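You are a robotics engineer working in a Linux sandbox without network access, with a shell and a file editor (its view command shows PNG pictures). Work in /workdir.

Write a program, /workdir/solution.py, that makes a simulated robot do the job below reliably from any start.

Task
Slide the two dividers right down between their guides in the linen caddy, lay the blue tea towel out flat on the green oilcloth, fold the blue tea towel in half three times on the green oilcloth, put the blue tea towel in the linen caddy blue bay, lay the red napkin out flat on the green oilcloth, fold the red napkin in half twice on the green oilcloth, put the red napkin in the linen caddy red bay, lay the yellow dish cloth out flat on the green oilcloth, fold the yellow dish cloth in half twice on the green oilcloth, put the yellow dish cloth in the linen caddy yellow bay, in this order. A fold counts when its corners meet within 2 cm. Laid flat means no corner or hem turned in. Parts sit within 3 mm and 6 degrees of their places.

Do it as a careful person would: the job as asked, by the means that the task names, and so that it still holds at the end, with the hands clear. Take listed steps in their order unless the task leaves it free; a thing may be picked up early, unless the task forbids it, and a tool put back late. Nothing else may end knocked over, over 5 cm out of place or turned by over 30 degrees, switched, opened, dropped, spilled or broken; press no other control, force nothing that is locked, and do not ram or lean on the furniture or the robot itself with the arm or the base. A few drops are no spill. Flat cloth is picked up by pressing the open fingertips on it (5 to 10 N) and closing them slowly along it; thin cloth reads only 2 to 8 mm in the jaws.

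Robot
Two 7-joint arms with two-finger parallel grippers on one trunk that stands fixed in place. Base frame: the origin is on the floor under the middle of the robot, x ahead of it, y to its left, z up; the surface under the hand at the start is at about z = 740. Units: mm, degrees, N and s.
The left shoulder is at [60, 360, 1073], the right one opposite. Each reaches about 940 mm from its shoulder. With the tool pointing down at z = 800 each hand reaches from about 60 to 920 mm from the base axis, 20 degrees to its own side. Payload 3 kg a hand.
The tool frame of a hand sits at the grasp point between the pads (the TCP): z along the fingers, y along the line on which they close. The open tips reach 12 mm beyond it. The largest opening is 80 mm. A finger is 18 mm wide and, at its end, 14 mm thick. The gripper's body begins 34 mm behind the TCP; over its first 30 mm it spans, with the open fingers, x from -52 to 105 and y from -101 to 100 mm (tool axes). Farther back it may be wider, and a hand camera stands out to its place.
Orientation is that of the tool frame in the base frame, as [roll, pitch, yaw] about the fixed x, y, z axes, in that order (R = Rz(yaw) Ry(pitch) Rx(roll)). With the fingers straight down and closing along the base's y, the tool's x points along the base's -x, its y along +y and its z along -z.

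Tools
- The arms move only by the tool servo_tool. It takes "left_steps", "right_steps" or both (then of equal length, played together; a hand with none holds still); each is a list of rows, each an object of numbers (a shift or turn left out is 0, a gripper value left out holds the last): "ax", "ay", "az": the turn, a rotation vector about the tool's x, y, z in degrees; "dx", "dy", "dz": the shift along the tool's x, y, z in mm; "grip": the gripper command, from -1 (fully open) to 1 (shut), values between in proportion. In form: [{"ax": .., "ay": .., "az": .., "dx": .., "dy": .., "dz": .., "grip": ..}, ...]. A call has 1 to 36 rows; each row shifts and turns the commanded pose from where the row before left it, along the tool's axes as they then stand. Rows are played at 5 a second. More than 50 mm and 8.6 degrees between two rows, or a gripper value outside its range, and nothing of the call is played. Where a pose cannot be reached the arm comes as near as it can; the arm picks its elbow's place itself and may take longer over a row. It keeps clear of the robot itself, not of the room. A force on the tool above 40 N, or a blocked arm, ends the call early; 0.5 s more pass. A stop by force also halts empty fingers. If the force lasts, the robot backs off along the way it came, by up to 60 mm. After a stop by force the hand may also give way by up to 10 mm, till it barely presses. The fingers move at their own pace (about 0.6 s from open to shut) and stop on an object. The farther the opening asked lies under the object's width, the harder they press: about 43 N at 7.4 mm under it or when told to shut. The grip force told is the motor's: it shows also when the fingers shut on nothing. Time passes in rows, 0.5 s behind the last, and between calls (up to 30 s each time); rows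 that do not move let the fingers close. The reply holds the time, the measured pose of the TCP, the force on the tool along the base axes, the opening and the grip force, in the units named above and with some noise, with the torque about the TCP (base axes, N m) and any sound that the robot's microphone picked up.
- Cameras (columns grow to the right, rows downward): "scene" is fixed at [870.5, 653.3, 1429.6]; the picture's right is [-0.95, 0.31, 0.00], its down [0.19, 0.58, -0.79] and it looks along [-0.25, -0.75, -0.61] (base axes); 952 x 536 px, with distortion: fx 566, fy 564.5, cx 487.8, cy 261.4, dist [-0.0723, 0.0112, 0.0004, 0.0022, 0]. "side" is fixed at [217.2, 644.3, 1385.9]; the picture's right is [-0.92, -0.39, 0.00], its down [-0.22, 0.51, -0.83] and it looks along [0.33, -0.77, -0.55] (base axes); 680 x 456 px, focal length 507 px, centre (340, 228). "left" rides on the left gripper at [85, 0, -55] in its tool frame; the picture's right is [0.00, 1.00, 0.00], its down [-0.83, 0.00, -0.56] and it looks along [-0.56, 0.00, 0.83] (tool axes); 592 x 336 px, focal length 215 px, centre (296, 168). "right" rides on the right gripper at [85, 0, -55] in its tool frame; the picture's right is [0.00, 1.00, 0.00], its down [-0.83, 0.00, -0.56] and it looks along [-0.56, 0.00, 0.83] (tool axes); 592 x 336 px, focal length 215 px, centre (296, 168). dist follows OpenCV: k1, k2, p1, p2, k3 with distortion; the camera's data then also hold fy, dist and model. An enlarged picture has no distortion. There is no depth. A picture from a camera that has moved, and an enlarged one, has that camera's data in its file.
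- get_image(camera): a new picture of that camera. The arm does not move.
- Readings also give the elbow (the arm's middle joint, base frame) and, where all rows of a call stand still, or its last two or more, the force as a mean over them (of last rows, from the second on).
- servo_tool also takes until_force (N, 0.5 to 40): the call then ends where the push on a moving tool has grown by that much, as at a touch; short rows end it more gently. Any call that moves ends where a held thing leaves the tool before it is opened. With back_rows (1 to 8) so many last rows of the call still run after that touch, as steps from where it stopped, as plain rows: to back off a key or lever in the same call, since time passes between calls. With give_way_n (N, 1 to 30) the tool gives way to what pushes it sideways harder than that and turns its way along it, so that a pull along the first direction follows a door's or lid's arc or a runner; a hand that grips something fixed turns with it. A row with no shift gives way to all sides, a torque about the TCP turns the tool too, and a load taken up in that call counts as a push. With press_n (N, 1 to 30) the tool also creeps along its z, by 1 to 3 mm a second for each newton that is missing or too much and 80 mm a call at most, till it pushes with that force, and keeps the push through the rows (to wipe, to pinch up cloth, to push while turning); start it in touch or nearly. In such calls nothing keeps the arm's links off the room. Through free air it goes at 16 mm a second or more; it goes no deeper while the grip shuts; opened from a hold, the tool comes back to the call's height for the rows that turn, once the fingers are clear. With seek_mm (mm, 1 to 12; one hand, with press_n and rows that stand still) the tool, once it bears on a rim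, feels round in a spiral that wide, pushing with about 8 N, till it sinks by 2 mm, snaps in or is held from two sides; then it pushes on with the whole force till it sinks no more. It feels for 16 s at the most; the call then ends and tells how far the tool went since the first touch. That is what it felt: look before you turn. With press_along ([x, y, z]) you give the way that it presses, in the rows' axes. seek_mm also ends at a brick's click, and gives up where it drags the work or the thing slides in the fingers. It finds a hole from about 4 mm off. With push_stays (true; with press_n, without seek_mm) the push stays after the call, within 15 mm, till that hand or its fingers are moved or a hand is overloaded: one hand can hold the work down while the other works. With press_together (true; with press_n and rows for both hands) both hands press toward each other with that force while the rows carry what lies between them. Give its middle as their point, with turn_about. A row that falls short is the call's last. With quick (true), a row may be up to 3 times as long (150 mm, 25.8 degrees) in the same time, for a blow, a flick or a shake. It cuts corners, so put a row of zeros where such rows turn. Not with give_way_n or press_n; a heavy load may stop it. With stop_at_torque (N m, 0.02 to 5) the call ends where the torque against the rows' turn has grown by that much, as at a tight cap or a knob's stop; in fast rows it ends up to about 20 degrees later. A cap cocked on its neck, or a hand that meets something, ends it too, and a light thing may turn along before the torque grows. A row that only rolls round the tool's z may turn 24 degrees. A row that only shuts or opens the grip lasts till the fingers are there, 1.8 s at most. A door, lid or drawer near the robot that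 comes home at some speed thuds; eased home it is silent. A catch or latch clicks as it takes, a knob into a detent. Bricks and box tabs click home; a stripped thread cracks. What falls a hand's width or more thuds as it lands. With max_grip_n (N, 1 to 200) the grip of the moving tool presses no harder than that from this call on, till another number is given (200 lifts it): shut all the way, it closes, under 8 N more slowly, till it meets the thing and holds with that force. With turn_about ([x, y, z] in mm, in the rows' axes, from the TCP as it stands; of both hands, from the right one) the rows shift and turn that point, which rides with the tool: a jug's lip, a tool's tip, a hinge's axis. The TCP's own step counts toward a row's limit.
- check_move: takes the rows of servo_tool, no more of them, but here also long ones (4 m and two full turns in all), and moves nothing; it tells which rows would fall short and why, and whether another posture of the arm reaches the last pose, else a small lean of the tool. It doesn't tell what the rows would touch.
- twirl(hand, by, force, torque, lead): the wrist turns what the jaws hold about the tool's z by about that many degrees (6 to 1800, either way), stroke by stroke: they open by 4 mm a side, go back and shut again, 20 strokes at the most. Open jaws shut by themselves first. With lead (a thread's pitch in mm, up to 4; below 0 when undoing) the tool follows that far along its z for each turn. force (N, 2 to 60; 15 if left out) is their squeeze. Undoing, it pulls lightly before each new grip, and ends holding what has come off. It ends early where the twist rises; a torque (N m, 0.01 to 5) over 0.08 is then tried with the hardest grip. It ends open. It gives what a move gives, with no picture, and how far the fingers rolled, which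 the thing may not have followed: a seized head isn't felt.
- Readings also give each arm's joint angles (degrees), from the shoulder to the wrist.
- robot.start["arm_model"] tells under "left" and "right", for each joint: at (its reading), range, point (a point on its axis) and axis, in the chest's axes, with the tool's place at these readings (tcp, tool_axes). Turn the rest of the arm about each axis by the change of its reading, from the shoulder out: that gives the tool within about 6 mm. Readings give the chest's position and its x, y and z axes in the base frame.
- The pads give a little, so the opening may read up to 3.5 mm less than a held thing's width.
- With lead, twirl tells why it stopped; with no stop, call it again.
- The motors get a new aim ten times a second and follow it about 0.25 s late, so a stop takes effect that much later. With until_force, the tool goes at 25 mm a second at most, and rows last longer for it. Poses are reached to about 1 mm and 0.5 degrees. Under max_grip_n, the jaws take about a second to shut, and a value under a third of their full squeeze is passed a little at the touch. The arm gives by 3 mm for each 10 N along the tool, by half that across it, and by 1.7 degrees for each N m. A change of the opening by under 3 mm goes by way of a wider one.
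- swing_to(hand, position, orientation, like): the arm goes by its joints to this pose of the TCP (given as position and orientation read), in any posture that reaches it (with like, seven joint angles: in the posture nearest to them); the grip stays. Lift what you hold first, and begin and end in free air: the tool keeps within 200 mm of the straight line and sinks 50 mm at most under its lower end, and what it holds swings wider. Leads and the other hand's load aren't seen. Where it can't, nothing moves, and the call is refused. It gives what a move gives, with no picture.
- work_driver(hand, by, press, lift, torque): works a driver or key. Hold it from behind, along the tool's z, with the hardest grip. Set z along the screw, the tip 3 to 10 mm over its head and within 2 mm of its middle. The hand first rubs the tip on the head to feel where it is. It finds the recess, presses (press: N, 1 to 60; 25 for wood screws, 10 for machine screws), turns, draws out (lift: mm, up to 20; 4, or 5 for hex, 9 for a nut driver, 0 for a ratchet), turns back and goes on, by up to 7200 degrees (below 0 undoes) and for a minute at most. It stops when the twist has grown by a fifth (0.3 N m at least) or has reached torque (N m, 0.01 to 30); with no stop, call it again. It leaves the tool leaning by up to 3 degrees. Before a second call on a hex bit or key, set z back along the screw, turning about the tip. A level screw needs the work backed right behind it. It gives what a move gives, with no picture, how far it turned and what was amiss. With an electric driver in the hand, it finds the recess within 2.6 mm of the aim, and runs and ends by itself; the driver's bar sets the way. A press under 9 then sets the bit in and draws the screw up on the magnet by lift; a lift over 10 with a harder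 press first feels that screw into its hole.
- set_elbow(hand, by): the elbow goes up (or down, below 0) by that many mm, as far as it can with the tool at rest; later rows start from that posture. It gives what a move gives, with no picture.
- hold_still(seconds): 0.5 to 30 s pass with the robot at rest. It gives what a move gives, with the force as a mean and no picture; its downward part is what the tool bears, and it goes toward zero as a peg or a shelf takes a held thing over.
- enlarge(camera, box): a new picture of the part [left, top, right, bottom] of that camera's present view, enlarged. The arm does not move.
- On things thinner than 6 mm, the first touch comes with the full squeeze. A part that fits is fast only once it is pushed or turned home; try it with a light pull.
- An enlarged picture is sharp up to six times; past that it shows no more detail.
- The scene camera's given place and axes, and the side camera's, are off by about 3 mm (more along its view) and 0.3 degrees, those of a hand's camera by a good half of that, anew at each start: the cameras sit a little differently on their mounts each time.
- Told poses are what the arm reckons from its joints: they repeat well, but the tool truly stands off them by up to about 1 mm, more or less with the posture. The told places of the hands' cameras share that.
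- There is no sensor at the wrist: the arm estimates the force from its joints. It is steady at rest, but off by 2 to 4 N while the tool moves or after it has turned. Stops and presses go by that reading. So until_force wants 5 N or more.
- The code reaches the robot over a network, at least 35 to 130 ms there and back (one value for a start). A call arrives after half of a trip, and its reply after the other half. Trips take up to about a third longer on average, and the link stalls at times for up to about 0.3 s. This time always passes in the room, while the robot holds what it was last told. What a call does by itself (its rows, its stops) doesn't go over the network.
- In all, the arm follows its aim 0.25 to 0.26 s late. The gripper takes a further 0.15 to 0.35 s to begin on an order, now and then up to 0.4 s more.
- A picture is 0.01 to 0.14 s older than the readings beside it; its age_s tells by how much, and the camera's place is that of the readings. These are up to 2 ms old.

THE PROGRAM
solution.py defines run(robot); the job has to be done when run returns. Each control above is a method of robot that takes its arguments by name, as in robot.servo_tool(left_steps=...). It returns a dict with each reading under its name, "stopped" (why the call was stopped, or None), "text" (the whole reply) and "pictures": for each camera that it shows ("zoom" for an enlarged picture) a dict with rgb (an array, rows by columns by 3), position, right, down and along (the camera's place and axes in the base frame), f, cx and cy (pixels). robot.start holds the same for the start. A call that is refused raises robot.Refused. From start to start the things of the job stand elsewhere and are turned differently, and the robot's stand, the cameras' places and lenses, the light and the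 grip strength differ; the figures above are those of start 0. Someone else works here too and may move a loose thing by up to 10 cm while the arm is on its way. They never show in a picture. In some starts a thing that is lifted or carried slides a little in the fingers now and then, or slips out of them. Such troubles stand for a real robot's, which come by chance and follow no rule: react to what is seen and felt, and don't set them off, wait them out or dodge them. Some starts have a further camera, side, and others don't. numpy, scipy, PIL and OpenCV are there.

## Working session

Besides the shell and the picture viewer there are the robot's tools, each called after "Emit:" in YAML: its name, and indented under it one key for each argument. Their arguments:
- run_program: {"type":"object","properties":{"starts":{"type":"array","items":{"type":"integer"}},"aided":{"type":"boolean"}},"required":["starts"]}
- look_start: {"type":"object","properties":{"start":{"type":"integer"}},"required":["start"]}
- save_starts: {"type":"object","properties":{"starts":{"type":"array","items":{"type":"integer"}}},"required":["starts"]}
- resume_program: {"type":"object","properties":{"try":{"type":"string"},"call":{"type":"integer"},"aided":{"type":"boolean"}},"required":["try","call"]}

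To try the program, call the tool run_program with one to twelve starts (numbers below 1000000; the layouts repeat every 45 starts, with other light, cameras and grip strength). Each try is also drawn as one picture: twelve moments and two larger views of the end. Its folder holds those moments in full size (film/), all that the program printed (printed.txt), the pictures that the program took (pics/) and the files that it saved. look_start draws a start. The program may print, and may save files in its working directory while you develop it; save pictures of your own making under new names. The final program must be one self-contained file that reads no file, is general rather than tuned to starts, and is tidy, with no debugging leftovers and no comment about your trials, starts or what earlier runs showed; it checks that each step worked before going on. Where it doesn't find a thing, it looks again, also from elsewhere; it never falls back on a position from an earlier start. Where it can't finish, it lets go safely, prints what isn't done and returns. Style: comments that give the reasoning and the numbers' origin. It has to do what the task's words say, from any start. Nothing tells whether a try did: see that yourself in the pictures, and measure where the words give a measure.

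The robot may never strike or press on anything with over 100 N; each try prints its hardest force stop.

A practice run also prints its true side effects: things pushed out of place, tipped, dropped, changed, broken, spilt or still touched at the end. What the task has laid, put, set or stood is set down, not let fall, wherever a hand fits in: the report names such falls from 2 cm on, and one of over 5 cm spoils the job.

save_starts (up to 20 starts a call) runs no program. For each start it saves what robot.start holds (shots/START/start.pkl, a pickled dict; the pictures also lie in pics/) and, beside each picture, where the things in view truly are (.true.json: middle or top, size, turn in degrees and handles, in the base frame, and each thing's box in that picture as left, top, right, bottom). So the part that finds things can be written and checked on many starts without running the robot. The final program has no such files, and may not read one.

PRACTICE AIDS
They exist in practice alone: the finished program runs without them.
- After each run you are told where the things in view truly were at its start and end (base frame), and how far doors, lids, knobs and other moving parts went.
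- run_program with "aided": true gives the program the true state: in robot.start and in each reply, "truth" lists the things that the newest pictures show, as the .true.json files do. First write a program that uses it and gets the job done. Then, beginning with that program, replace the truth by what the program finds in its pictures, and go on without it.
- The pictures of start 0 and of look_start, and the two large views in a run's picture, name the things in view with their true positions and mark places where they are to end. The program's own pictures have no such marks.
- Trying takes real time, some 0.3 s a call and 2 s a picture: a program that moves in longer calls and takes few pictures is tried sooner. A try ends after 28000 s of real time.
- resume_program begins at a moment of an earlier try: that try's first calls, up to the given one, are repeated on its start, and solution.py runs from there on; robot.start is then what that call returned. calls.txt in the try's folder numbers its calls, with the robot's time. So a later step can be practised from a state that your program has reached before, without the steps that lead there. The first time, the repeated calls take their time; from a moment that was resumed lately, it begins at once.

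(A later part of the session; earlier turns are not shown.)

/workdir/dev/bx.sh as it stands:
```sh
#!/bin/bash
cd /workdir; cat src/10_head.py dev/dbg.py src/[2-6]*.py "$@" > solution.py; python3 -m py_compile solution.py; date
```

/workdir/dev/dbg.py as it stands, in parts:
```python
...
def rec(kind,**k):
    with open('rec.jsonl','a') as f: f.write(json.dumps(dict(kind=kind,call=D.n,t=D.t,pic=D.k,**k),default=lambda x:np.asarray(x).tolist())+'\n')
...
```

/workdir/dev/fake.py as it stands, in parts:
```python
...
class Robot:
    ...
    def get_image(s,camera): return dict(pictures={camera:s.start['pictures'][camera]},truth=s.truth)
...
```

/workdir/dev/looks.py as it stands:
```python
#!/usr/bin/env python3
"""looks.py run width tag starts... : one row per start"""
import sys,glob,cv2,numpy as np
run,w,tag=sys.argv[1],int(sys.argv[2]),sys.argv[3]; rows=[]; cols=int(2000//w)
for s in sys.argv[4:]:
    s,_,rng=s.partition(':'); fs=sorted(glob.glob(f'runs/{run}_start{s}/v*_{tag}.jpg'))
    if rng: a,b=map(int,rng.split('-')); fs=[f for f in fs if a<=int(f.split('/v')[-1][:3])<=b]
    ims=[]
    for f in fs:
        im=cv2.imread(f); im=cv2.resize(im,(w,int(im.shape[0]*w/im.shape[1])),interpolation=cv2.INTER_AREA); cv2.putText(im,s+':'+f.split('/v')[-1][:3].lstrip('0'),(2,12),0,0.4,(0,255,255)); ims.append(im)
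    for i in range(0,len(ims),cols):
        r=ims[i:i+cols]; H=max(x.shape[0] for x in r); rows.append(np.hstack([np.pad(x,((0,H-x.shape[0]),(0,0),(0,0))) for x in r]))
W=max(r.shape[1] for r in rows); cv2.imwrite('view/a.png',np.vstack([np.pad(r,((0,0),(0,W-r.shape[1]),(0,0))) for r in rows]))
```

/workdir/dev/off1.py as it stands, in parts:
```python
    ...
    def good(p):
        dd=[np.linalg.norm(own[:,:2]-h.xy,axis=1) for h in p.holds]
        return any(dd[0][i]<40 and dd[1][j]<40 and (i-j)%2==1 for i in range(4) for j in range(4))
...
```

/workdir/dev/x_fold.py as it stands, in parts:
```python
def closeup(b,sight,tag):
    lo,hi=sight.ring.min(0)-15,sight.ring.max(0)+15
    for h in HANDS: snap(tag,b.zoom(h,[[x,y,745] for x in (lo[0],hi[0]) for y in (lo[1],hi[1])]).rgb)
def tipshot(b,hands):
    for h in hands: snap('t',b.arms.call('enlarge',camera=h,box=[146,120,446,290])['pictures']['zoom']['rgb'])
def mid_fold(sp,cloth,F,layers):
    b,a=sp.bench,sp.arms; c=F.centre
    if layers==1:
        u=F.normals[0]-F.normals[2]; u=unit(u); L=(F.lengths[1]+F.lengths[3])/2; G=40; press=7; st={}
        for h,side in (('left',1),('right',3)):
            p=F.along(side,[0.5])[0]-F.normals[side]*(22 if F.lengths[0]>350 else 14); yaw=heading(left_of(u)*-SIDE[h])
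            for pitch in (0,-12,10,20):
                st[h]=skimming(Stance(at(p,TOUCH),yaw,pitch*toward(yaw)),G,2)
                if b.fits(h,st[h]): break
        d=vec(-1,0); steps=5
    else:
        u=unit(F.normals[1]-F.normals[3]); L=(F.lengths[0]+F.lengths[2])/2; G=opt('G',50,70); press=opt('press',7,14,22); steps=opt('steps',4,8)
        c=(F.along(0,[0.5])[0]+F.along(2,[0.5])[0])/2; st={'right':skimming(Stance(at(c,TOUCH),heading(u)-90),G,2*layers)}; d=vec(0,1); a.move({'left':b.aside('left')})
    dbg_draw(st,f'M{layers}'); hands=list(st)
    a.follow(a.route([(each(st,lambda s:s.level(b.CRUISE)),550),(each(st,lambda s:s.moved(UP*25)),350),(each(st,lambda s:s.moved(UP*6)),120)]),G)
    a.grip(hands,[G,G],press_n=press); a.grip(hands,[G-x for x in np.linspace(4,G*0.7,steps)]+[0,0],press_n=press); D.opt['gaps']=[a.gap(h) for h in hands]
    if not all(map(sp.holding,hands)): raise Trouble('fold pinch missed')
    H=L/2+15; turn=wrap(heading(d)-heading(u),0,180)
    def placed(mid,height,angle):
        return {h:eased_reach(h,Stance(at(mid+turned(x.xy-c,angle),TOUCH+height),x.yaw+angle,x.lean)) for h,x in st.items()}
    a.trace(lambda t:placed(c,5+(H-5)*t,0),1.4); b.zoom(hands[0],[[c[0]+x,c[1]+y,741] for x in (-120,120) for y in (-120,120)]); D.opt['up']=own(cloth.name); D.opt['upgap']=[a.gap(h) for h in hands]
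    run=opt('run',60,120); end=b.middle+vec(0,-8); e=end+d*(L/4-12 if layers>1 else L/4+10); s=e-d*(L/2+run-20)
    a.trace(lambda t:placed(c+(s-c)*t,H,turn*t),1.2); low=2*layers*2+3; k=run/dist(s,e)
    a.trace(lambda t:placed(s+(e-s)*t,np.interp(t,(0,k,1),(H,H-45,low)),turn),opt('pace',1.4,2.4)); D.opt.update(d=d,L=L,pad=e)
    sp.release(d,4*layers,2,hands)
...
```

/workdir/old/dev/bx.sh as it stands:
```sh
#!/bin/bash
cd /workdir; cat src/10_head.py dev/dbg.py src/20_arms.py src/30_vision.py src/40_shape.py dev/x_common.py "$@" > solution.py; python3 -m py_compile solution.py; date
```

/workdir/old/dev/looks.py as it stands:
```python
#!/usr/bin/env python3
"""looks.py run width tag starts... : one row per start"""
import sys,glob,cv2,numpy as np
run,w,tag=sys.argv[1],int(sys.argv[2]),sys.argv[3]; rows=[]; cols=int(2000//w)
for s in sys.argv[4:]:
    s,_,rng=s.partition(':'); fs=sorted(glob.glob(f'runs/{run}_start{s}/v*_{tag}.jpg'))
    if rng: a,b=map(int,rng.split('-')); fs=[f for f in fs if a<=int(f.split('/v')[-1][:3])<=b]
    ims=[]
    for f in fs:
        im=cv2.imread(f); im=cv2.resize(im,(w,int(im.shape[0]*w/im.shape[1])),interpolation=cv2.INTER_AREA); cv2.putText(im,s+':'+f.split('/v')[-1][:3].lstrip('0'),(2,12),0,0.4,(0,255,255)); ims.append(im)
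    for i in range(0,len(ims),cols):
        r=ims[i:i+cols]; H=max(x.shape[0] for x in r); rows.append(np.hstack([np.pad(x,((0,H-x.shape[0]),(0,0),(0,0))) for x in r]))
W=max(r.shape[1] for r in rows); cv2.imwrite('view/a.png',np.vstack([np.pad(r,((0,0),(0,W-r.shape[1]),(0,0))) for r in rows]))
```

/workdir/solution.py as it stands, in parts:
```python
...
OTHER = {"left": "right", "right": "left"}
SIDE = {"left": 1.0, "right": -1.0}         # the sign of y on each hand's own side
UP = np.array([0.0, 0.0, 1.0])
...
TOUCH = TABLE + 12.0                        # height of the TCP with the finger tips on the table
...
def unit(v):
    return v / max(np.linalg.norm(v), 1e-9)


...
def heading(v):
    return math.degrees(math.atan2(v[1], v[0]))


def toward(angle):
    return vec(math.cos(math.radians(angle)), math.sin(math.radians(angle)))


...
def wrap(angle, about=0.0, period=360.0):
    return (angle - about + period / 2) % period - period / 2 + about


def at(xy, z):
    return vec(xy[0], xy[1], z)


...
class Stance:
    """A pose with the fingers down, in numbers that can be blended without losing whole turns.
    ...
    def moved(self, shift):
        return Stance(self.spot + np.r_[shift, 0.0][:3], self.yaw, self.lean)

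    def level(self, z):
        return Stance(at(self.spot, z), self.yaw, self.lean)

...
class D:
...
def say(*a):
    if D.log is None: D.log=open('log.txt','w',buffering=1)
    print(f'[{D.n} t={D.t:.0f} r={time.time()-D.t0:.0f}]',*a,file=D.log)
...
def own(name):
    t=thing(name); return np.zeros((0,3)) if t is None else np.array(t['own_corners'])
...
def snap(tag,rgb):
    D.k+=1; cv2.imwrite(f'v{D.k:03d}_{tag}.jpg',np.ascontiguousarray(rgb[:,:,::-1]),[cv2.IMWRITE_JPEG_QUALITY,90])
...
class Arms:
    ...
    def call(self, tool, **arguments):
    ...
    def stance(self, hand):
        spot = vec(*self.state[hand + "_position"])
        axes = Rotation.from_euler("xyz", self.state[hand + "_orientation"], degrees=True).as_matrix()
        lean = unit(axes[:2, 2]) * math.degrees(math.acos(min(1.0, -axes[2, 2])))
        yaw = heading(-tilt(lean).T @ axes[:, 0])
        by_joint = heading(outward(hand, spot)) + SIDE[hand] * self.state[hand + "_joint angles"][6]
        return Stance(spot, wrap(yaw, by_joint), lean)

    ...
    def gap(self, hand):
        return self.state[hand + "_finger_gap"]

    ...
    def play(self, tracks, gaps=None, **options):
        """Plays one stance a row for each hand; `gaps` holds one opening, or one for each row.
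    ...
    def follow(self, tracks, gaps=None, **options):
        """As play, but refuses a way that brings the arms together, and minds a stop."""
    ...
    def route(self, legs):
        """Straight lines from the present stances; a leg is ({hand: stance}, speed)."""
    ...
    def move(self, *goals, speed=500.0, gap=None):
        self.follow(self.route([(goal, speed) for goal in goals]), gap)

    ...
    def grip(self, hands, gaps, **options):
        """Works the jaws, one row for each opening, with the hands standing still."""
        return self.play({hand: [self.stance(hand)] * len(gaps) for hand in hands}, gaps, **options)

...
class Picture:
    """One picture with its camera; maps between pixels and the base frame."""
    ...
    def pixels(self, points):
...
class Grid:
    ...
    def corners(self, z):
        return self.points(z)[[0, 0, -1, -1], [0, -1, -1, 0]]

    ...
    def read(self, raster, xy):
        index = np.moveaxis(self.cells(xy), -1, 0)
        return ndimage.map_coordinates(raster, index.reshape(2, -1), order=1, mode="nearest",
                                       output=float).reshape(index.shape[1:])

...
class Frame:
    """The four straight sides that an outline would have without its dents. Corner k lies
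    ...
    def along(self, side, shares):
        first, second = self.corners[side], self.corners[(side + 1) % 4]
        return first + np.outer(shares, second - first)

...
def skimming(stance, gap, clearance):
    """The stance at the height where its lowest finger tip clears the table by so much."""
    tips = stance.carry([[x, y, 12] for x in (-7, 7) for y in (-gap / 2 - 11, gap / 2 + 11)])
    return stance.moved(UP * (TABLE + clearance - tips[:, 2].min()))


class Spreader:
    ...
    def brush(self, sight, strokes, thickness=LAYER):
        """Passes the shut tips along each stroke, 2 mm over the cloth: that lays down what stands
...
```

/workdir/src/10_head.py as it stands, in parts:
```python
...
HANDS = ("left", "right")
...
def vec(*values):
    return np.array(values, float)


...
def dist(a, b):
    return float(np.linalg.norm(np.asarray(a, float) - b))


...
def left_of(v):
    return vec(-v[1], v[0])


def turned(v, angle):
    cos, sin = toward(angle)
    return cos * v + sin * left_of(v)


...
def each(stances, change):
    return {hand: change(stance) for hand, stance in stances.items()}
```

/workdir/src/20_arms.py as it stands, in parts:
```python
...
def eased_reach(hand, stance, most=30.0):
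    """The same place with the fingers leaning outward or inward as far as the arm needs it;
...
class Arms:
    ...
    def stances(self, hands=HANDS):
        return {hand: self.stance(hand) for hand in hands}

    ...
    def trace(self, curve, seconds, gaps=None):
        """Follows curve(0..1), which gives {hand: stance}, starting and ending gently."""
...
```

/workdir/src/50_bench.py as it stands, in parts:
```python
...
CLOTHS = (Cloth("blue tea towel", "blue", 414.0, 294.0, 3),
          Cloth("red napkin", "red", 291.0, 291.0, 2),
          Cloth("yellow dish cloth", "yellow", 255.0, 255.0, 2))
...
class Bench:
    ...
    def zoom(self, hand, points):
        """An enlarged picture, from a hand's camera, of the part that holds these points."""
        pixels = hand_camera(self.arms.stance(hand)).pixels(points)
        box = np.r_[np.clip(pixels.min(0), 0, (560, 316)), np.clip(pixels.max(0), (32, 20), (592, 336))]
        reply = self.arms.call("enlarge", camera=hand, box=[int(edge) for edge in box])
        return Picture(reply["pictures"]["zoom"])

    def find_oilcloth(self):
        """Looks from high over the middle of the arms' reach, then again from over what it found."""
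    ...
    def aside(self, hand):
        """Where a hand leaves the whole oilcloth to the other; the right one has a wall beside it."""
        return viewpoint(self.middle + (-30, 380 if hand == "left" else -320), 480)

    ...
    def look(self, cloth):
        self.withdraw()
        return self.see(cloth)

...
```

```bash
cd /workdir && ls runs/020_start29 | head -5; sed -n 86,94p runs/020_start29/calls.txt | cut -c1-120; python3 - <<'E'
import json
for s in (5,15,3):
    print(s,[ (r['kind'],r['call'],round(r['t']),r.get('opt',{}).get('act'),r.get('errs')) for r in map(json.loads,open(f'/workdir/runs/020_start{s}/rec.jsonl')) if r['kind'] in('flat','fold')])
E
```

```text
calls.txt
film
film.png
log.txt
look001.pkl
86 151.6 s servo_tool
87 154.7 s servo_tool
88 157.7 s servo_tool
89 160.0 s servo_tool
90 160.0 s enlarge
91 160.2 s enlarge
92 163.5 s servo_tool
93 164.5 s servo_tool
94 167.1 s servo_tool
5 [('flat', 103, 185, None, None), ('fold', 117, 200, 'P1', [9, 17, 238, 246, 249, 257]), ('fold', 132, 218, 'P2', [9, 23, 30, 152, 172, 181]), ('flat', 163, 276, None, None), ('fold', 179, 294, 'P1', [9, 29, 223, 224, 248, 250]), ('fold', 193, 317, 'M2', [11, 23, 23, 44, 49, 66]), ('flat', 247, 416, None, None), ('fold', 262, 432, 'P1', [10, 30, 248, 248, 256, 257]), ('fold', 280, 455, 'P2', [8, 19, 19, 19, 24, 27]), ('flat', 354, 584, None, None), ('fold', 367, 608, 'M1', [1, 8, 244, 245, 252, 253]), ('fold', 385, 630, 'P2', [3, 3, 6, 6, 7, 9]), ('flat', 558, 957, None, None), ('fold', 571, 982, 'M1', [9, 12, 239, 247, 248, 256]), ('fold', 586, 1000, 'P2', [9, 13, 19, 140, 144, 153])]
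15 [('flat', 307, 552, None, None), ('fold', 321, 576, 'M1', [5, 10, 406, 409, 411, 414]), ('fold', 334, 592, 'P2', [6, 10, 13, 16, 17, 19]), ('flat', 470, 839, None, None), ('fold', 485, 856, 'P1', [3, 24, 379, 382, 403, 406]), ('fold', 499, 876, 'M2', [11, 13, 19, 23, 27, 36]), ('fold', 513, 896, 'M4', [6, 7, 13, 35, 36, 38])]
3 [('flat', 91, 144, None, None), ('fold', 106, 160, 'P1', [12, 17, 405, 406, 413, 414]), ('fold', 120, 184, 'M2', [51, 58, 90, 109, 137, 192]), ('fold', 134, 207, 'M4', [15, 59, 60, 74, 119, 133]), ('flat', 251, 426, None, None), ('fold', 264, 450, 'M1', [6, 14, 397, 401, 410, 415]), ('fold', 278, 467, 'P2', [7, 15, 30, 36, 44, 50]), ('flat', 454, 789, None, None), ('flat', 503, 883, None, None), ('fold', 516, 906, 'M1', [9, 12, 390, 394, 398, 402]), ('fold', 530, 930, 'M2', [16, 105, 112, 117, 132, 149]), ('fold', 543, 946, 'P4', [18, 99, 102, 114, 132, 163])]
```

```bash
cd /workdir && sed -i 's/418.0, 298.0, 3/414.0, 294.0, 3/; s/298.0, 298.0, 2/291.0, 291.0, 2/; s/258.0, 258.0, 2/255.0, 255.0, 2/' src/50_bench.py && cat > dev/e15.py <<'E'
def main(robot):
    b=Bench(robot); a=b.arms; sp=Spreader(b); D.truth=robot.start.get('truth'); b.find_oilcloth(); b.caddy_edge=b.middle[1]-252; b.stand=b.middle+(300,-100)
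    cloth=CLOTHS[1]; sight=b.look(cloth); F=Frame(sight.ring); K=F.corners[2]; way=unit(K-F.centre); h='left'; a.move({'right':b.aside('right')})
    def report(tag,K):
        a.move({h:a.stance(h).level(850)},speed=300); a.move({h:Stance(at(K+toward(-45)*-20,790),-45)},gap=80); r=b.zoom(h,[[K[0]+x,K[1]+y,750] for x in (-40,40) for y in (-40,40)]); snap('t',r.rgb)
        c=own(cloth.name); i=np.linalg.norm(c[:,:2]-K,axis=1).argmin(); say(tag,c[i]-at(K,740)); a.move({h:a.stance(h).level(850)})
    report('before',K)
    for secs in (0,1,6,20):
        pts=[skimming(Stance(at(K-way*s,TOUCH),heading(way)+90-360*(heading(way)>90)),0,4.5) for s in (70,50,30,12)]
        pts=[Stance(p.spot,wrap(p.yaw,-45,180)) for p in pts]
        a.move({h:pts[0].level(850)},{h:pts[0].moved(UP*10)},gap=0); a.move(*[{h:p} for p in pts],speed=50)
        if secs: a.grip([h],[0]*3,press_n=12,push_stays=True); a.call('hold_still',seconds=secs); say('z',a.stance(h).spot[2]-752)
        report(f'iron {secs}',K)
    for k,side,bite,jaws in ((3,2,14,24),(3,2,20,28),(3,2,26,34),(1,0,14,24),(1,0,20,28),(1,0,26,34)):
        sight=b.look(cloth); F=Frame(sight.ring); n=F.normals[side]; K=F.corners[k]; h='right' if k==3 else 'left'; a.move({OTHER[h]:b.aside(OTHER[h])})
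        p=K+unit(F.along(side,[0.5])[0]-K)*13-n*(bite-jaws/2); s=skimming(Stance(at(p,TOUCH),wrap(heading(n)+90,-SIDE[h]*90,180)),jaws,2)
        a.follow(a.route([({h:s.level(850)},550),({h:s.moved(UP*30)},350),({h:s.moved(UP*6)},120)]),jaws); a.grip([h],[jaws]*2,press_n=7); now=a.stance(h)
        gaps=list(np.arange(jaws-3.2,8,-3.2))+[4,0,0]; a.play({h:[now.moved(-n*(jaws-g)/2) for g in gaps]},gaps,press_n=7); g0=a.gap(h); tipshot(b,[h])
        c=own(cloth.name); i=np.linalg.norm(c[:,:2]-K,axis=1).argmin(); z0=c[i]-at(K,740)
        a.move({h:a.stance(h).moved(UP*25)},speed=60); g1=a.gap(h); tipshot(b,[h]); a.move({h:a.stance(h).moved(UP*-20)},speed=60); a.grip([h],[jaws]); a.move({h:a.stance(h).level(820)},speed=200); tipshot(b,[h])
        say('bite',k,bite,'gaps',g0,g1,'held',z0,'after',own(cloth.name)[i]-at(K,740))
def run(robot):
    try: main(robot)
    except Exception: say(traceback.format_exc())
E
dev/bx.sh dev/e15.py; python3 -c "import ast;ast.parse(open('/workdir/solution.py').read())"
```

```text
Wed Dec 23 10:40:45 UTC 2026
```

Emit:
resume_program:
  try: "020_start29"
  call: 89
  aided: true

```text
start 29: the program ran to its end; ended at 246 s after 49 calls; force stops 0; side effects: red napkin is still touched; picture: runs/021_start29/film.png
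truly, at the start (base frame, mm): divider middle [785.0, -145.0, 769.0], turned 72.0 degrees; divider middle [832.0, -160.0, 769.0], turned 72.0 degrees; blue tea towel middle [555.0, -50.0, 762.0], its own corners [[526.0, -179.0, 745.0], [508.0, -65.0, 741.0], [589.0, 26.0, 741.0], [626.0, -114.0, 752.0]], 26% lying open; green oilcloth top [521.0, -40.0, 740.0], turned 90.0 degrees; linen caddy blue bay top [426.0, -395.0, 746.0], turned 90.0 degrees; red napkin middle [455.0, 229.0, 756.0], its own corners [[463.0, 180.0, 741.0], [545.0, 257.0, 764.0], [454.0, 358.0, 741.0], [348.0, 197.0, 741.0]], 32% lying open; linen caddy red bay top [764.0, -395.0, 746.0], turned 90.0 degrees; yellow dish cloth middle [705.0, 264.0, 754.0], its own corners [[818.0, 303.0, 746.0], [759.0, 303.0, 741.0], [567.0, 241.0, 741.0], [720.0, 150.0, 742.0]], 41% lying open; linen caddy yellow bay top [586.0, -395.0, 746.0], turned 90.0 degrees; linen caddy middle [604.0, -395.0, 762.0], turned -90.0 degrees; green baguette pizza middle [516.0, 511.0, 761.0], turned 88.0 degrees; divider stand middle [809.0, -153.0, 750.0], turned 72.0 degrees; serving board middle [516.0, 545.0, 746.0], turned 90.0 degrees; red baguette pizza middle [516.0, 579.0, 761.0], turned 93.0 degrees
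truly, at the end (base frame, mm): divider middle [785.0, -145.0, 769.0], turned 72.0 degrees; divider middle [832.0, -160.0, 769.0], turned 72.0 degrees; blue tea towel middle [425.0, -405.0, 786.0], its own corners [[379.0, -416.0, 766.0], [361.0, -432.0, 747.0], [423.0, -393.0, 747.0], [490.0, -432.0, 747.0]], 13% lying open; green oilcloth top [521.0, -40.0, 740.0], turned 90.0 degrees; linen caddy blue bay top [426.0, -395.0, 746.0], turned 90.0 degrees; red napkin middle [503.0, -8.0, 741.0], its own corners [[360.0, -151.0, 740.0], [618.0, -134.0, 741.0], [650.0, 136.0, 741.0], [367.0, 131.0, 765.0]], 98% lying open; linen caddy red bay top [764.0, -395.0, 746.0], turned 90.0 degrees; yellow dish cloth middle [705.0, 264.0, 754.0], its own corners [[818.0, 303.0, 746.0], [759.0, 303.0, 741.0], [567.0, 241.0, 741.0], [720.0, 150.0, 742.0]], 41% lying open; linen caddy yellow bay top [586.0, -395.0, 746.0], turned 90.0 degrees; linen caddy middle [604.0, -395.0, 762.0], turned -90.0 degrees; green baguette pizza middle [516.0, 511.0, 761.0], turned 88.0 degrees; divider stand middle [809.0, -153.0, 750.0], turned 72.0 degrees; serving board middle [516.0, 545.0, 746.0], turned 90.0 degrees; red baguette pizza middle [516.0, 579.0, 761.0], turned 93.0 degrees
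```

```bash
cd /workdir; ls -d runs/021*; cut -c1-170 runs/021_start29/log.txt; python3 dev/looks.py 021 330 t 29
```

```text
runs/021_start29
[6 t=164 r=266] look 1 0.98 own [[352,-150,741],[619,-134,741],[650,136,741],[381,113,765]] open 0.98 top 765.0
[10 t=169 r=270] before [ 21.8 -24.5  25. ]
[16 t=177 r=277] iron 0 [ 8.8 -8.5 25. ]
[21 t=185 r=285] z 1.5
[24 t=188 r=289] iron 1 [ 5.8 -6.5 24. ]
[29 t=201 r=303] z 1.7000000000000455
[32 t=204 r=307] iron 6 [ 5.8 -6.5 24. ]
[37 t=231 r=340] z 1.5
[40 t=234 r=344] iron 20 [ 6.8 -6.5 24. ]
[43 t=239 r=347] elbow left [16.5, 14.4, 3.6, 91.9, 6.6, 95.2, 19.6]
[45 t=239 r=348] look 6 0.99 own [[352,-149,741],[619,-134,741],[650,136,741],[366,131,764]] open 0.99 top 764.0
[49 t=246 r=355] Traceback (most recent call last):
  File "solution.py", line 1175, in run
    try: main(robot)
         ~~~~^^^^^^^
  File "solution.py", line 1170, in main
    gaps=list(np.arange(jaws-3.2,8,-3.2))+[4,0,0]; a.play({h:[now.moved(-n*(jaws-g)/2) for g in gaps]},gaps,press_n=7); g0=a.gap(h); tipshot(b,[h])
                                                                                                                                     ^^^^^^^
NameError: name 'tipshot' is not defined. Did you mean: 'tip_hold'?
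```

View /workdir/view/a.png

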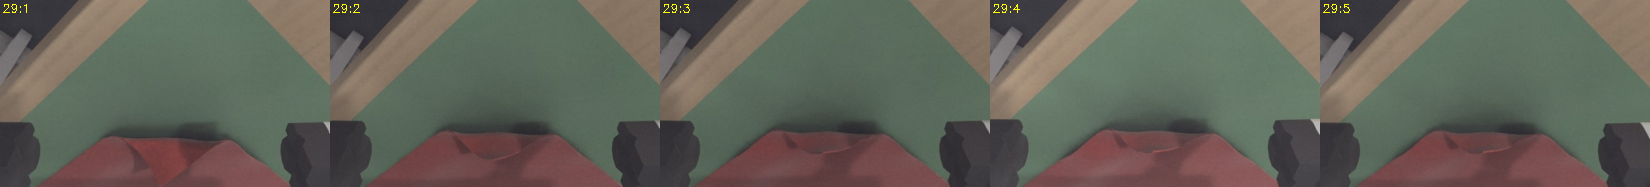

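```bash
cd /workdir && python3 - <<'E'
s=open('dev/x_fold.py').read(); head=s[:s.index('def mid_fold')]
open('dev/dbg.py','a').write(head); open('dev/x_fold.py','w').write(s[len(head):])
s=open('dev/e15.py').read(); s=s.replace("    report('before',K)\n    for secs in (0,1,6,20):","    for secs in ():")
s=s.replace("((3,2,14,24),(3,2,20,28),(3,2,26,34),(1,0,14,24),(1,0,20,28),(1,0,26,34))","((1,0,14,24),(1,0,20,28),(1,0,26,34),(3,2,14,24),(3,2,20,28),(3,2,26,34))")
open('dev/e15.py','w').write(s)
E
dev/bx.sh dev/e15.py
```

```text
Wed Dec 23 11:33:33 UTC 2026
```

Emit:
resume_program:
  try: "020_start29"
  call: 89
  aided: true

```text
start 29: the program ran to its end; ended at 255 s after 91 calls; force stops 0; side effects: none; picture: runs/022_start29/film.png
truly, at the start (base frame, mm): divider middle [785.0, -145.0, 769.0], turned 72.0 degrees; divider middle [832.0, -160.0, 769.0], turned 72.0 degrees; blue tea towel middle [555.0, -50.0, 762.0], its own corners [[526.0, -179.0, 745.0], [508.0, -65.0, 741.0], [589.0, 26.0, 741.0], [626.0, -114.0, 752.0]], 26% lying open; green oilcloth top [521.0, -40.0, 740.0], turned 90.0 degrees; linen caddy blue bay top [426.0, -395.0, 746.0], turned 90.0 degrees; red napkin middle [455.0, 229.0, 756.0], its own corners [[463.0, 180.0, 741.0], [545.0, 257.0, 764.0], [454.0, 358.0, 741.0], [348.0, 197.0, 741.0]], 32% lying open; linen caddy red bay top [764.0, -395.0, 746.0], turned 90.0 degrees; yellow dish cloth middle [705.0, 264.0, 754.0], its own corners [[818.0, 303.0, 746.0], [759.0, 303.0, 741.0], [567.0, 241.0, 741.0], [720.0, 150.0, 742.0]], 41% lying open; linen caddy yellow bay top [586.0, -395.0, 746.0], turned 90.0 degrees; linen caddy middle [604.0, -395.0, 762.0], turned -90.0 degrees; green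 baguette pizza middle [516.0, 511.0, 761.0], turned 88.0 degrees; divider stand middle [809.0, -153.0, 750.0], turned 72.0 degrees; serving board middle [516.0, 545.0, 746.0], turned 90.0 degrees; red baguette pizza middle [516.0, 579.0, 761.0], turned 93.0 degrees
truly, at the end (base frame, mm): divider middle [785.0, -145.0, 769.0], turned 72.0 degrees; divider middle [832.0, -160.0, 769.0], turned 72.0 degrees; blue tea towel middle [425.0, -405.0, 786.0], its own corners [[379.0, -416.0, 766.0], [361.0, -432.0, 747.0], [423.0, -393.0, 747.0], [490.0, -432.0, 747.0]], 13% lying open; green oilcloth top [521.0, -40.0, 740.0], turned 90.0 degrees; linen caddy blue bay top [426.0, -395.0, 746.0], turned 90.0 degrees; red napkin middle [509.0, -5.0, 742.0], its own corners [[368.0, -141.0, 741.0], [619.0, -133.0, 741.0], [646.0, 134.0, 742.0], [391.0, 120.0, 765.0]], 95% lying open; linen caddy red bay top [764.0, -395.0, 746.0], turned 90.0 degrees; yellow dish cloth middle [705.0, 264.0, 754.0], its own corners [[818.0, 303.0, 746.0], [759.0, 303.0, 741.0], [567.0, 241.0, 741.0], [720.0, 150.0, 742.0]], 41% lying open; linen caddy yellow bay top [586.0, -395.0, 746.0], turned 90.0 degrees; linen caddy middle [604.0, -395.0, 762.0], turned -90.0 degrees; green baguette pizza middle [516.0, 511.0, 761.0], turned 88.0 degrees; divider stand middle [809.0, -153.0, 750.0], turned 72.0 degrees; serving board middle [516.0, 545.0, 746.0], turned 90.0 degrees; red baguette pizza middle [516.0, 579.0, 761.0], turned 93.0 degrees
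```

```bash
cd /workdir; grep -v look runs/022_start29/log.txt | cut -c1-170; python3 dev/looks.py 022 330 t 29
```

```text
[21 t=179 r=25] bite 1 14 gaps 0.0 0.0 held [1.1 1.3 0. ] after [9.1 0.3 1. ]
[35 t=194 r=43] bite 1 20 gaps 0.0 0.0 held [-17.4   2.7   0. ] after [5.6 1.7 1. ]
[49 t=210 r=62] bite 1 26 gaps 2.1 2.1 held [-23.6   2.1   1. ] after [-10.6   3.1   1. ]
[63 t=225 r=78] bite 3 14 gaps 0.0 0.0 held [-0.2  0.2  0. ] after [-6.2  3.2  1. ]
[77 t=240 r=95] bite 3 20 gaps 0.0 0.0 held [3.3 1.7 0. ] after [-6.7  3.7  1. ]
[91 t=255 r=118] bite 3 26 gaps 2.1 2.1 held [26.2  2.4  1. ] after [6.2 2.4 1. ]
```

View /workdir/view/a.png

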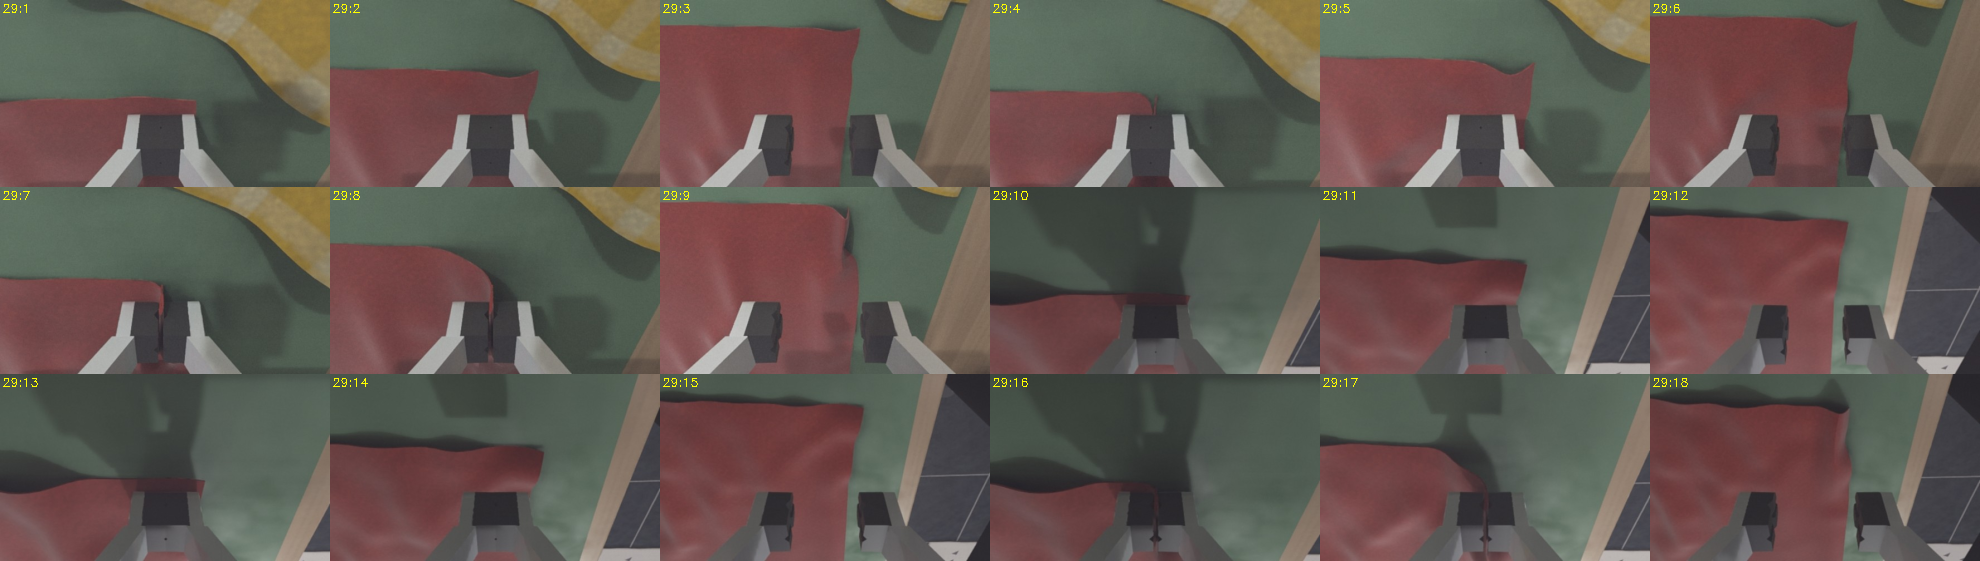

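```bash
cd /workdir
cat > dev/e16.py <<'E'
def main(robot):
    b=Bench(robot); a=b.arms; sp=Spreader(b); D.truth=robot.start.get('truth'); b.find_oilcloth(); b.caddy_edge=b.middle[1]-252; b.stand=b.middle+(300,-100)
    cloth=CLOTHS[1]; sight=b.look(cloth); F=Frame(sight.ring)
    sp.brush(sight,[(K-unit(K-F.centre)*60,K-unit(K-F.centre)*8) for K in F.corners[2:3]])
    sight=b.look(cloth); F=Frame(sight.ring); D.rng=np.random.default_rng(1)
    sp.release=lambda d,t,m,hands:a.grip(hands,[40])
    mid_fold(sp,cloth,F,1); say(D.opt); sight=b.look(cloth); closeup(b,sight,'t'); say('STRIP')
    for where,G,press in ((0.5,50,7),(0.5,50,12),(0.5,50,20),(0.85,50,12),(0.15,50,12),(0.5,76,12)):
        sight=b.look(cloth); F=Frame(sight.ring); u=unit(F.normals[1]-F.normals[3]); p0,p1=F.along(2,[0.5])[0],F.along(0,[0.5])[0]; c=p0+(p1-p0)*where; B=own(cloth.name); h='right'
        s=skimming(Stance(at(c,TOUCH),heading(u)-90),G,4); a.move({'left':b.aside('left')}); a.follow(a.route([({h:s.level(850)},550),({h:s.moved(UP*25)},350),({h:s.moved(UP*6)},120)]),G)
        a.grip([h],[G]*3,press_n=press); z=a.stance(h).spot[2]; gaps=list(np.arange(G-4,12,-4))+[6,0,0]; a.grip([h],gaps,press_n=press); g0=a.gap(h); tipshot(b,[h]); A=own(cloth.name); z1=a.stance(h).spot[2]
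        a.move({h:a.stance(h).moved(UP*35)},speed=60); g1=a.gap(h); snap('t',b.zoom('left',[[c[0]+x,c[1]+y,750] for x in (-110,110) for y in (-110,110)]).rgb); snap('t',a.call('enlarge',camera='scene',box=[int(v) for v in np.r_[Picture(robot.start0).pixels(at(c,760))-(60,34),Picture(robot.start0).pixels(at(c,760))+(60,34)]])['pictures']['zoom']['rgb']); U=own(cloth.name)
        a.move({h:a.stance(h).moved(UP*-32)},speed=60); a.grip([h],[0]*3,press_n=press); a.grip([h],list(np.arange(8,G+4,5)),press_n=press); a.move({h:a.stance(h).level(820)},speed=200); tipshot(b,[h])
        say('M2',where,G,press,f'z {z-752:.1f}>{z1-752:.1f} gaps',g0,g1,'moved',(A-B)[:,:2].astype(int).tolist(),'up',(U-B).astype(int).tolist(),'back',(own(cloth.name)-B)[:,:2].astype(int).tolist())
def run(robot):
    robot.start0=robot.get_image(camera='scene')['pictures']['scene']
    try: main(robot)
    except Exception: say(traceback.format_exc())
E
sed -i 's/robot.start0/D.scene/g' dev/e16.py; dev/bx.sh dev/x_fold.py dev/e16.py; python3 -m pyflakes solution.py 2>/dev/null | head
```

```text
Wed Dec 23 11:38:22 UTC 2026
```

Emit:
resume_program:
  try: "020_start29"
  call: 89
  aided: true

```text
start 29: the program ran to its end; ended at 182 s after 14 calls; force stops 0; side effects: red napkin is still touched; picture: runs/023_start29/film.png
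truly, at the start (base frame, mm): divider middle [785.0, -145.0, 769.0], turned 72.0 degrees; divider middle [832.0, -160.0, 769.0], turned 72.0 degrees; blue tea towel middle [555.0, -50.0, 762.0], its own corners [[526.0, -179.0, 745.0], [508.0, -65.0, 741.0], [589.0, 26.0, 741.0], [626.0, -114.0, 752.0]], 26% lying open; green oilcloth top [521.0, -40.0, 740.0], turned 90.0 degrees; linen caddy blue bay top [426.0, -395.0, 746.0], turned 90.0 degrees; red napkin middle [455.0, 229.0, 756.0], its own corners [[463.0, 180.0, 741.0], [545.0, 257.0, 764.0], [454.0, 358.0, 741.0], [348.0, 197.0, 741.0]], 32% lying open; linen caddy red bay top [764.0, -395.0, 746.0], turned 90.0 degrees; yellow dish cloth middle [705.0, 264.0, 754.0], its own corners [[818.0, 303.0, 746.0], [759.0, 303.0, 741.0], [567.0, 241.0, 741.0], [720.0, 150.0, 742.0]], 41% lying open; linen caddy yellow bay top [586.0, -395.0, 746.0], turned 90.0 degrees; linen caddy middle [604.0, -395.0, 762.0], turned -90.0 degrees; green baguette pizza middle [516.0, 511.0, 761.0], turned 88.0 degrees; divider stand middle [809.0, -153.0, 750.0], turned 72.0 degrees; serving board middle [516.0, 545.0, 746.0], turned 90.0 degrees; red baguette pizza middle [516.0, 579.0, 761.0], turned 93.0 degrees
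truly, at the end (base frame, mm): divider middle [785.0, -145.0, 769.0], turned 72.0 degrees; divider middle [832.0, -160.0, 769.0], turned 72.0 degrees; blue tea towel middle [425.0, -405.0, 786.0], its own corners [[379.0, -416.0, 766.0], [361.0, -432.0, 747.0], [423.0, -393.0, 747.0], [490.0, -432.0, 747.0]], 13% lying open; green oilcloth top [521.0, -40.0, 740.0], turned 90.0 degrees; linen caddy blue bay top [426.0, -395.0, 746.0], turned 90.0 degrees; red napkin middle [488.0, 9.0, 742.0], its own corners [[342.0, -131.0, 741.0], [598.0, -116.0, 741.0], [617.0, 158.0, 741.0], [380.0, 137.0, 766.0]], 92% lying open; linen caddy red bay top [764.0, -395.0, 746.0], turned 90.0 degrees; yellow dish cloth middle [705.0, 264.0, 754.0], its own corners [[818.0, 303.0, 746.0], [759.0, 303.0, 741.0], [567.0, 241.0, 741.0], [720.0, 150.0, 742.0]], 41% lying open; linen caddy yellow bay top [586.0, -395.0, 746.0], turned 90.0 degrees; linen caddy middle [604.0, -395.0, 762.0], turned -90.0 degrees; divider stand middle [809.0, -153.0, 750.0], turned 72.0 degrees; green baguette pizza middle [516.0, 511.0, 761.0], turned 88.0 degrees; serving board middle [516.0, 545.0, 746.0], turned 90.0 degrees; red baguette pizza middle [516.0, 579.0, 761.0], turned 93.0 degrees
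```

```bash
cd /workdir; cut -c1-290 runs/023_start29/log.txt | grep -v "elbow" | awk '!/look/ || n++<4'; python3 dev/looks.py 023 250 t 29:1-3 29:4-5 29:6-99
```

```text
[6 t=164 r=6] look 1 0.99 own [[352,-150,741],[619,-134,741],[650,136,741],[381,113,765]] open 0.98 top 765.0
[10 t=169 r=12] look 1 0.99 own [[337,-134,741],[604,-119,741],[635,151,741],[362,133,766]] open 0.99 top 766.0
[13 t=182 r=28] Traceback (most recent call last):
  File "solution.py", line 1231, in run
    try: main(robot)
         ~~~~^^^^^^^
  File "solution.py", line 1221, in main
    mid_fold(sp,cloth,F,1); say(D.opt); sight=b.look(cloth); closeup(b,sight,'t'); say('STRIP')
    ~~~~~~~~^^^^^^^^^^^^^^
  File "solution.py", line 1174, in mid_fold
    if not all(map(sp.holding,hands)): raise Trouble('fold pinch missed')
                                       ^^^^^^^^^^^^^^^^^^^^^^^^^^^^^^^^^^
<run_path>.Trouble: fold pinch missed
Traceback (most recent call last):
  File "/workdir/dev/looks.py", line 13, in <module>
    W=max(r.shape[1] for r in rows); cv2.imwrite('view/a.png',np.vstack([np.pad(r,((0,0),(0,W-r.shape[1]),(0,0))) for r in rows]))
ValueError: max() iterable argument is empty
```

View /workdir/view/a.png

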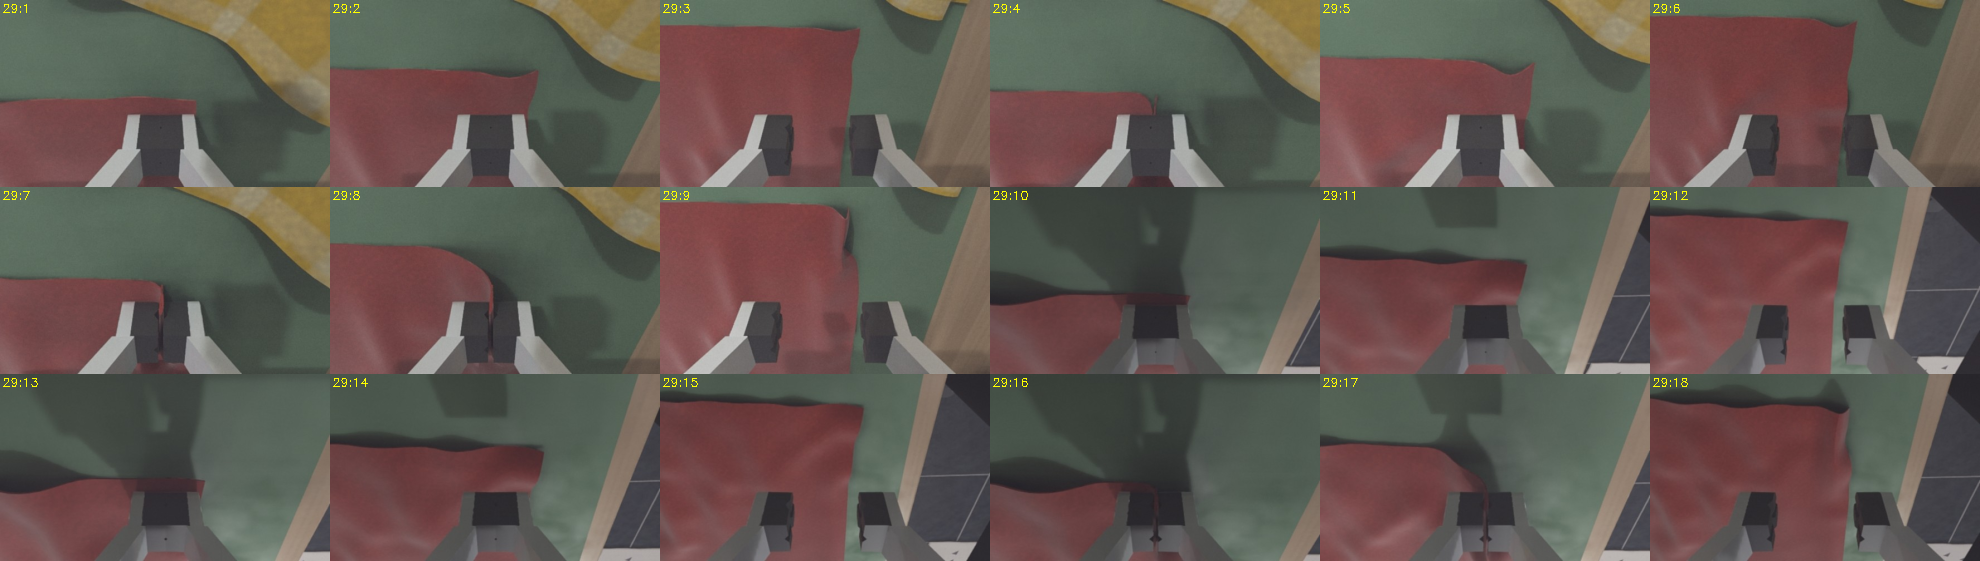

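```bash
cd /workdir && cat > dev/e16.py <<'E'
def main(robot):
    b=Bench(robot); a=b.arms; sp=Spreader(b); D.truth=robot.start.get('truth'); b.find_oilcloth(); b.caddy_edge=b.middle[1]-252; b.stand=b.middle+(300,-100)
    cloth=CLOTHS[1]; I=lambda x:str(np.round(x).astype(int).tolist()).replace(' ','')
    def flatpinch(st,G,press):
        hs=list(st); a.follow(a.route([(each(st,lambda s:s.level(850)),550),(each(st,lambda s:s.moved(UP*25)),350),(each(st,lambda s:s.moved(UP*6)),120)]),G)
        a.grip(hs,[G]*3,press_n=press); z=[a.stance(h).spot[2]-752 for h in hs]; t=D.t; a.grip(hs,[G-4,G-8,G-12,G-17,G-23,G*0.45,G*0.2,0,0],press_n=press)
        return f'G{G} P{press} z {np.array(z)}>{np.array([a.stance(h).spot[2]-752 for h in hs])} gaps {[a.gap(h) for h in hs]} dt {D.t-t:.1f}'
    def unpinch(hs,G,press):
        a.grip(hs,[0]*2,press_n=press); a.grip(hs,[G*0.3,G*0.6,G*0.85,G+2],press_n=press); a.move(each(a.stances(hs),lambda s:s.level(820)),speed=200)
    for k,(G,press) in enumerate(((50,7),(64,7),(50,12),(64,12),(56,10))):
        sight=b.look(cloth); F=Frame(sight.ring); u=unit(F.normals[0]-F.normals[2]); B=own(cloth.name)
        st={h:skimming(Stance(at(F.along(side,[0.5])[0]-F.normals[side]*16+u*(-70,70,-35,35,0)[k],TOUCH),heading(left_of(u)*-SIDE[h])),G,2) for h,side in (('left',1),('right',3))}
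        r=flatpinch(st,G,press); tipshot(b,HANDS); A=own(cloth.name)
        if k<4: unpinch(HANDS,G,press); tipshot(b,['left']); say('M1',r,'moved',I((A-B)[:,:2]),'back',I((own(cloth.name)-B)[:,:2]))
    say(r); c=F.centre; L=290; H=L/2+15; d=vec(-1,0); turn=wrap(heading(d)-heading(u),0,180)
    def placed(mid,height,angle): return {h:eased_reach(h,Stance(at(mid+turned(x.xy-c,angle),TOUCH+height),x.yaw+angle,x.lean)) for h,x in st.items()}
    a.trace(lambda t:placed(c,5+(H-5)*t,0),1.4); run=110; e=b.middle+d*(L/4-20); s=e-d*(L/2+run-20)
    a.trace(lambda t:placed(c+(s-c)*t,H,turn*t),1.2); k=run/dist(s,e)
    a.trace(lambda t:placed(s+(e-s)*t,np.interp(t,(0,k,1),(H,H-45,8)),turn),2.0); a.grip(HANDS,[40]); sight=b.look(cloth); closeup(b,sight,'t'); say('STRIP')
    for where,G,press in ((0.5,60,7),(0.5,60,12),(0.5,60,20),(0.85,60,12),(0.15,60,12),(0.5,78,12)):
        sight=b.look(cloth); F=Frame(sight.ring); u=unit(F.normals[1]-F.normals[3]); p0,p1=F.along(2,[0.5])[0],F.along(0,[0.5])[0]; c=p0+(p1-p0)*where; B=own(cloth.name); h='right'
        a.move({'left':b.aside('left')}); r=flatpinch({h:skimming(Stance(at(c,TOUCH),heading(u)-90),G,4)},G,press); tipshot(b,[h]); A=own(cloth.name)
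        a.move({h:a.stance(h).moved(UP*35)},speed=60); g1=a.gap(h); px=Picture(D.scene).pixels(at(c,760)); snap('t',a.call('enlarge',camera='scene',box=[int(v) for v in np.r_[px-(80,45),px+(80,45)]])['pictures']['zoom']['rgb']); U=own(cloth.name)
        a.move({h:a.stance(h).moved(UP*-32)},speed=60); unpinch([h],G,press); tipshot(b,[h])
        say('M2',where,r,g1,'moved',I((A-B)[:,:2]),'up',I(U-B),'back',I((own(cloth.name)-B)[:,:2]))
def run(robot):
    D.scene=robot.get_image(camera='scene')['pictures']['scene']
    try: main(robot)
    except Exception: say(traceback.format_exc())
E
dev/bx.sh dev/e16.py
```

```text
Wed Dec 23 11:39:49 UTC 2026
```

Emit:
resume_program:
  try: "020_start29"
  call: 89
  aided: true

```text
start 29: the program ran to its end; ended at 315 s after 109 calls; force stops 1, the hardest at 40 N; side effects: red napkin is still touched; picture: runs/024_start29/film.png
truly, at the start (base frame, mm): divider middle [785.0, -145.0, 769.0], turned 72.0 degrees; divider middle [832.0, -160.0, 769.0], turned 72.0 degrees; blue tea towel middle [555.0, -50.0, 762.0], its own corners [[526.0, -179.0, 745.0], [508.0, -65.0, 741.0], [589.0, 26.0, 741.0], [626.0, -114.0, 752.0]], 26% lying open; green oilcloth top [521.0, -40.0, 740.0], turned 90.0 degrees; linen caddy blue bay top [426.0, -395.0, 746.0], turned 90.0 degrees; red napkin middle [455.0, 229.0, 756.0], its own corners [[463.0, 180.0, 741.0], [545.0, 257.0, 764.0], [454.0, 358.0, 741.0], [348.0, 197.0, 741.0]], 32% lying open; linen caddy red bay top [764.0, -395.0, 746.0], turned 90.0 degrees; yellow dish cloth middle [705.0, 264.0, 754.0], its own corners [[818.0, 303.0, 746.0], [759.0, 303.0, 741.0], [567.0, 241.0, 741.0], [720.0, 150.0, 742.0]], 41% lying open; linen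 caddy yellow bay top [586.0, -395.0, 746.0], turned 90.0 degrees; linen caddy middle [604.0, -395.0, 762.0], turned -90.0 degrees; green baguette pizza middle [516.0, 511.0, 761.0], turned 88.0 degrees; divider stand middle [809.0, -153.0, 750.0], turned 72.0 degrees; serving board middle [516.0, 545.0, 746.0], turned 90.0 degrees; red baguette pizza middle [516.0, 579.0, 761.0], turned 93.0 degrees
truly, at the end (base frame, mm): divider middle [785.0, -145.0, 769.0], turned 72.0 degrees; divider middle [832.0, -160.0, 769.0], turned 72.0 degrees; blue tea towel middle [425.0, -405.0, 786.0], its own corners [[379.0, -416.0, 766.0], [361.0, -432.0, 747.0], [423.0, -393.0, 747.0], [490.0, -432.0, 747.0]], 13% lying open; green oilcloth top [521.0, -40.0, 740.0], turned 90.0 degrees; linen caddy blue bay top [426.0, -395.0, 746.0], turned 90.0 degrees; red napkin middle [518.0, -44.0, 746.0], its own corners [[569.0, -176.0, 747.0], [564.0, -142.0, 741.0], [578.0, 83.0, 741.0], [554.0, 45.0, 741.0]], 40% lying open; linen caddy red bay top [764.0, -395.0, 746.0], turned 90.0 degrees; yellow dish cloth middle [705.0, 264.0, 754.0], its own corners [[818.0, 303.0, 746.0], [759.0, 303.0, 741.0], [567.0, 241.0, 741.0], [720.0, 150.0, 742.0]], 41% lying open; linen caddy yellow bay top [586.0, -395.0, 746.0], turned 90.0 degrees; divider stand middle [809.0, -153.0, 750.0], turned 72.0 degrees; linen caddy middle [604.0, -395.0, 762.0], turned -90.0 degrees; green baguette pizza middle [516.0, 511.0, 761.0], turned 88.0 degrees; serving board middle [516.0, 545.0, 746.0], turned 90.0 degrees; red baguette pizza middle [516.0, 579.0, 761.0], turned 93.0 degrees
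```

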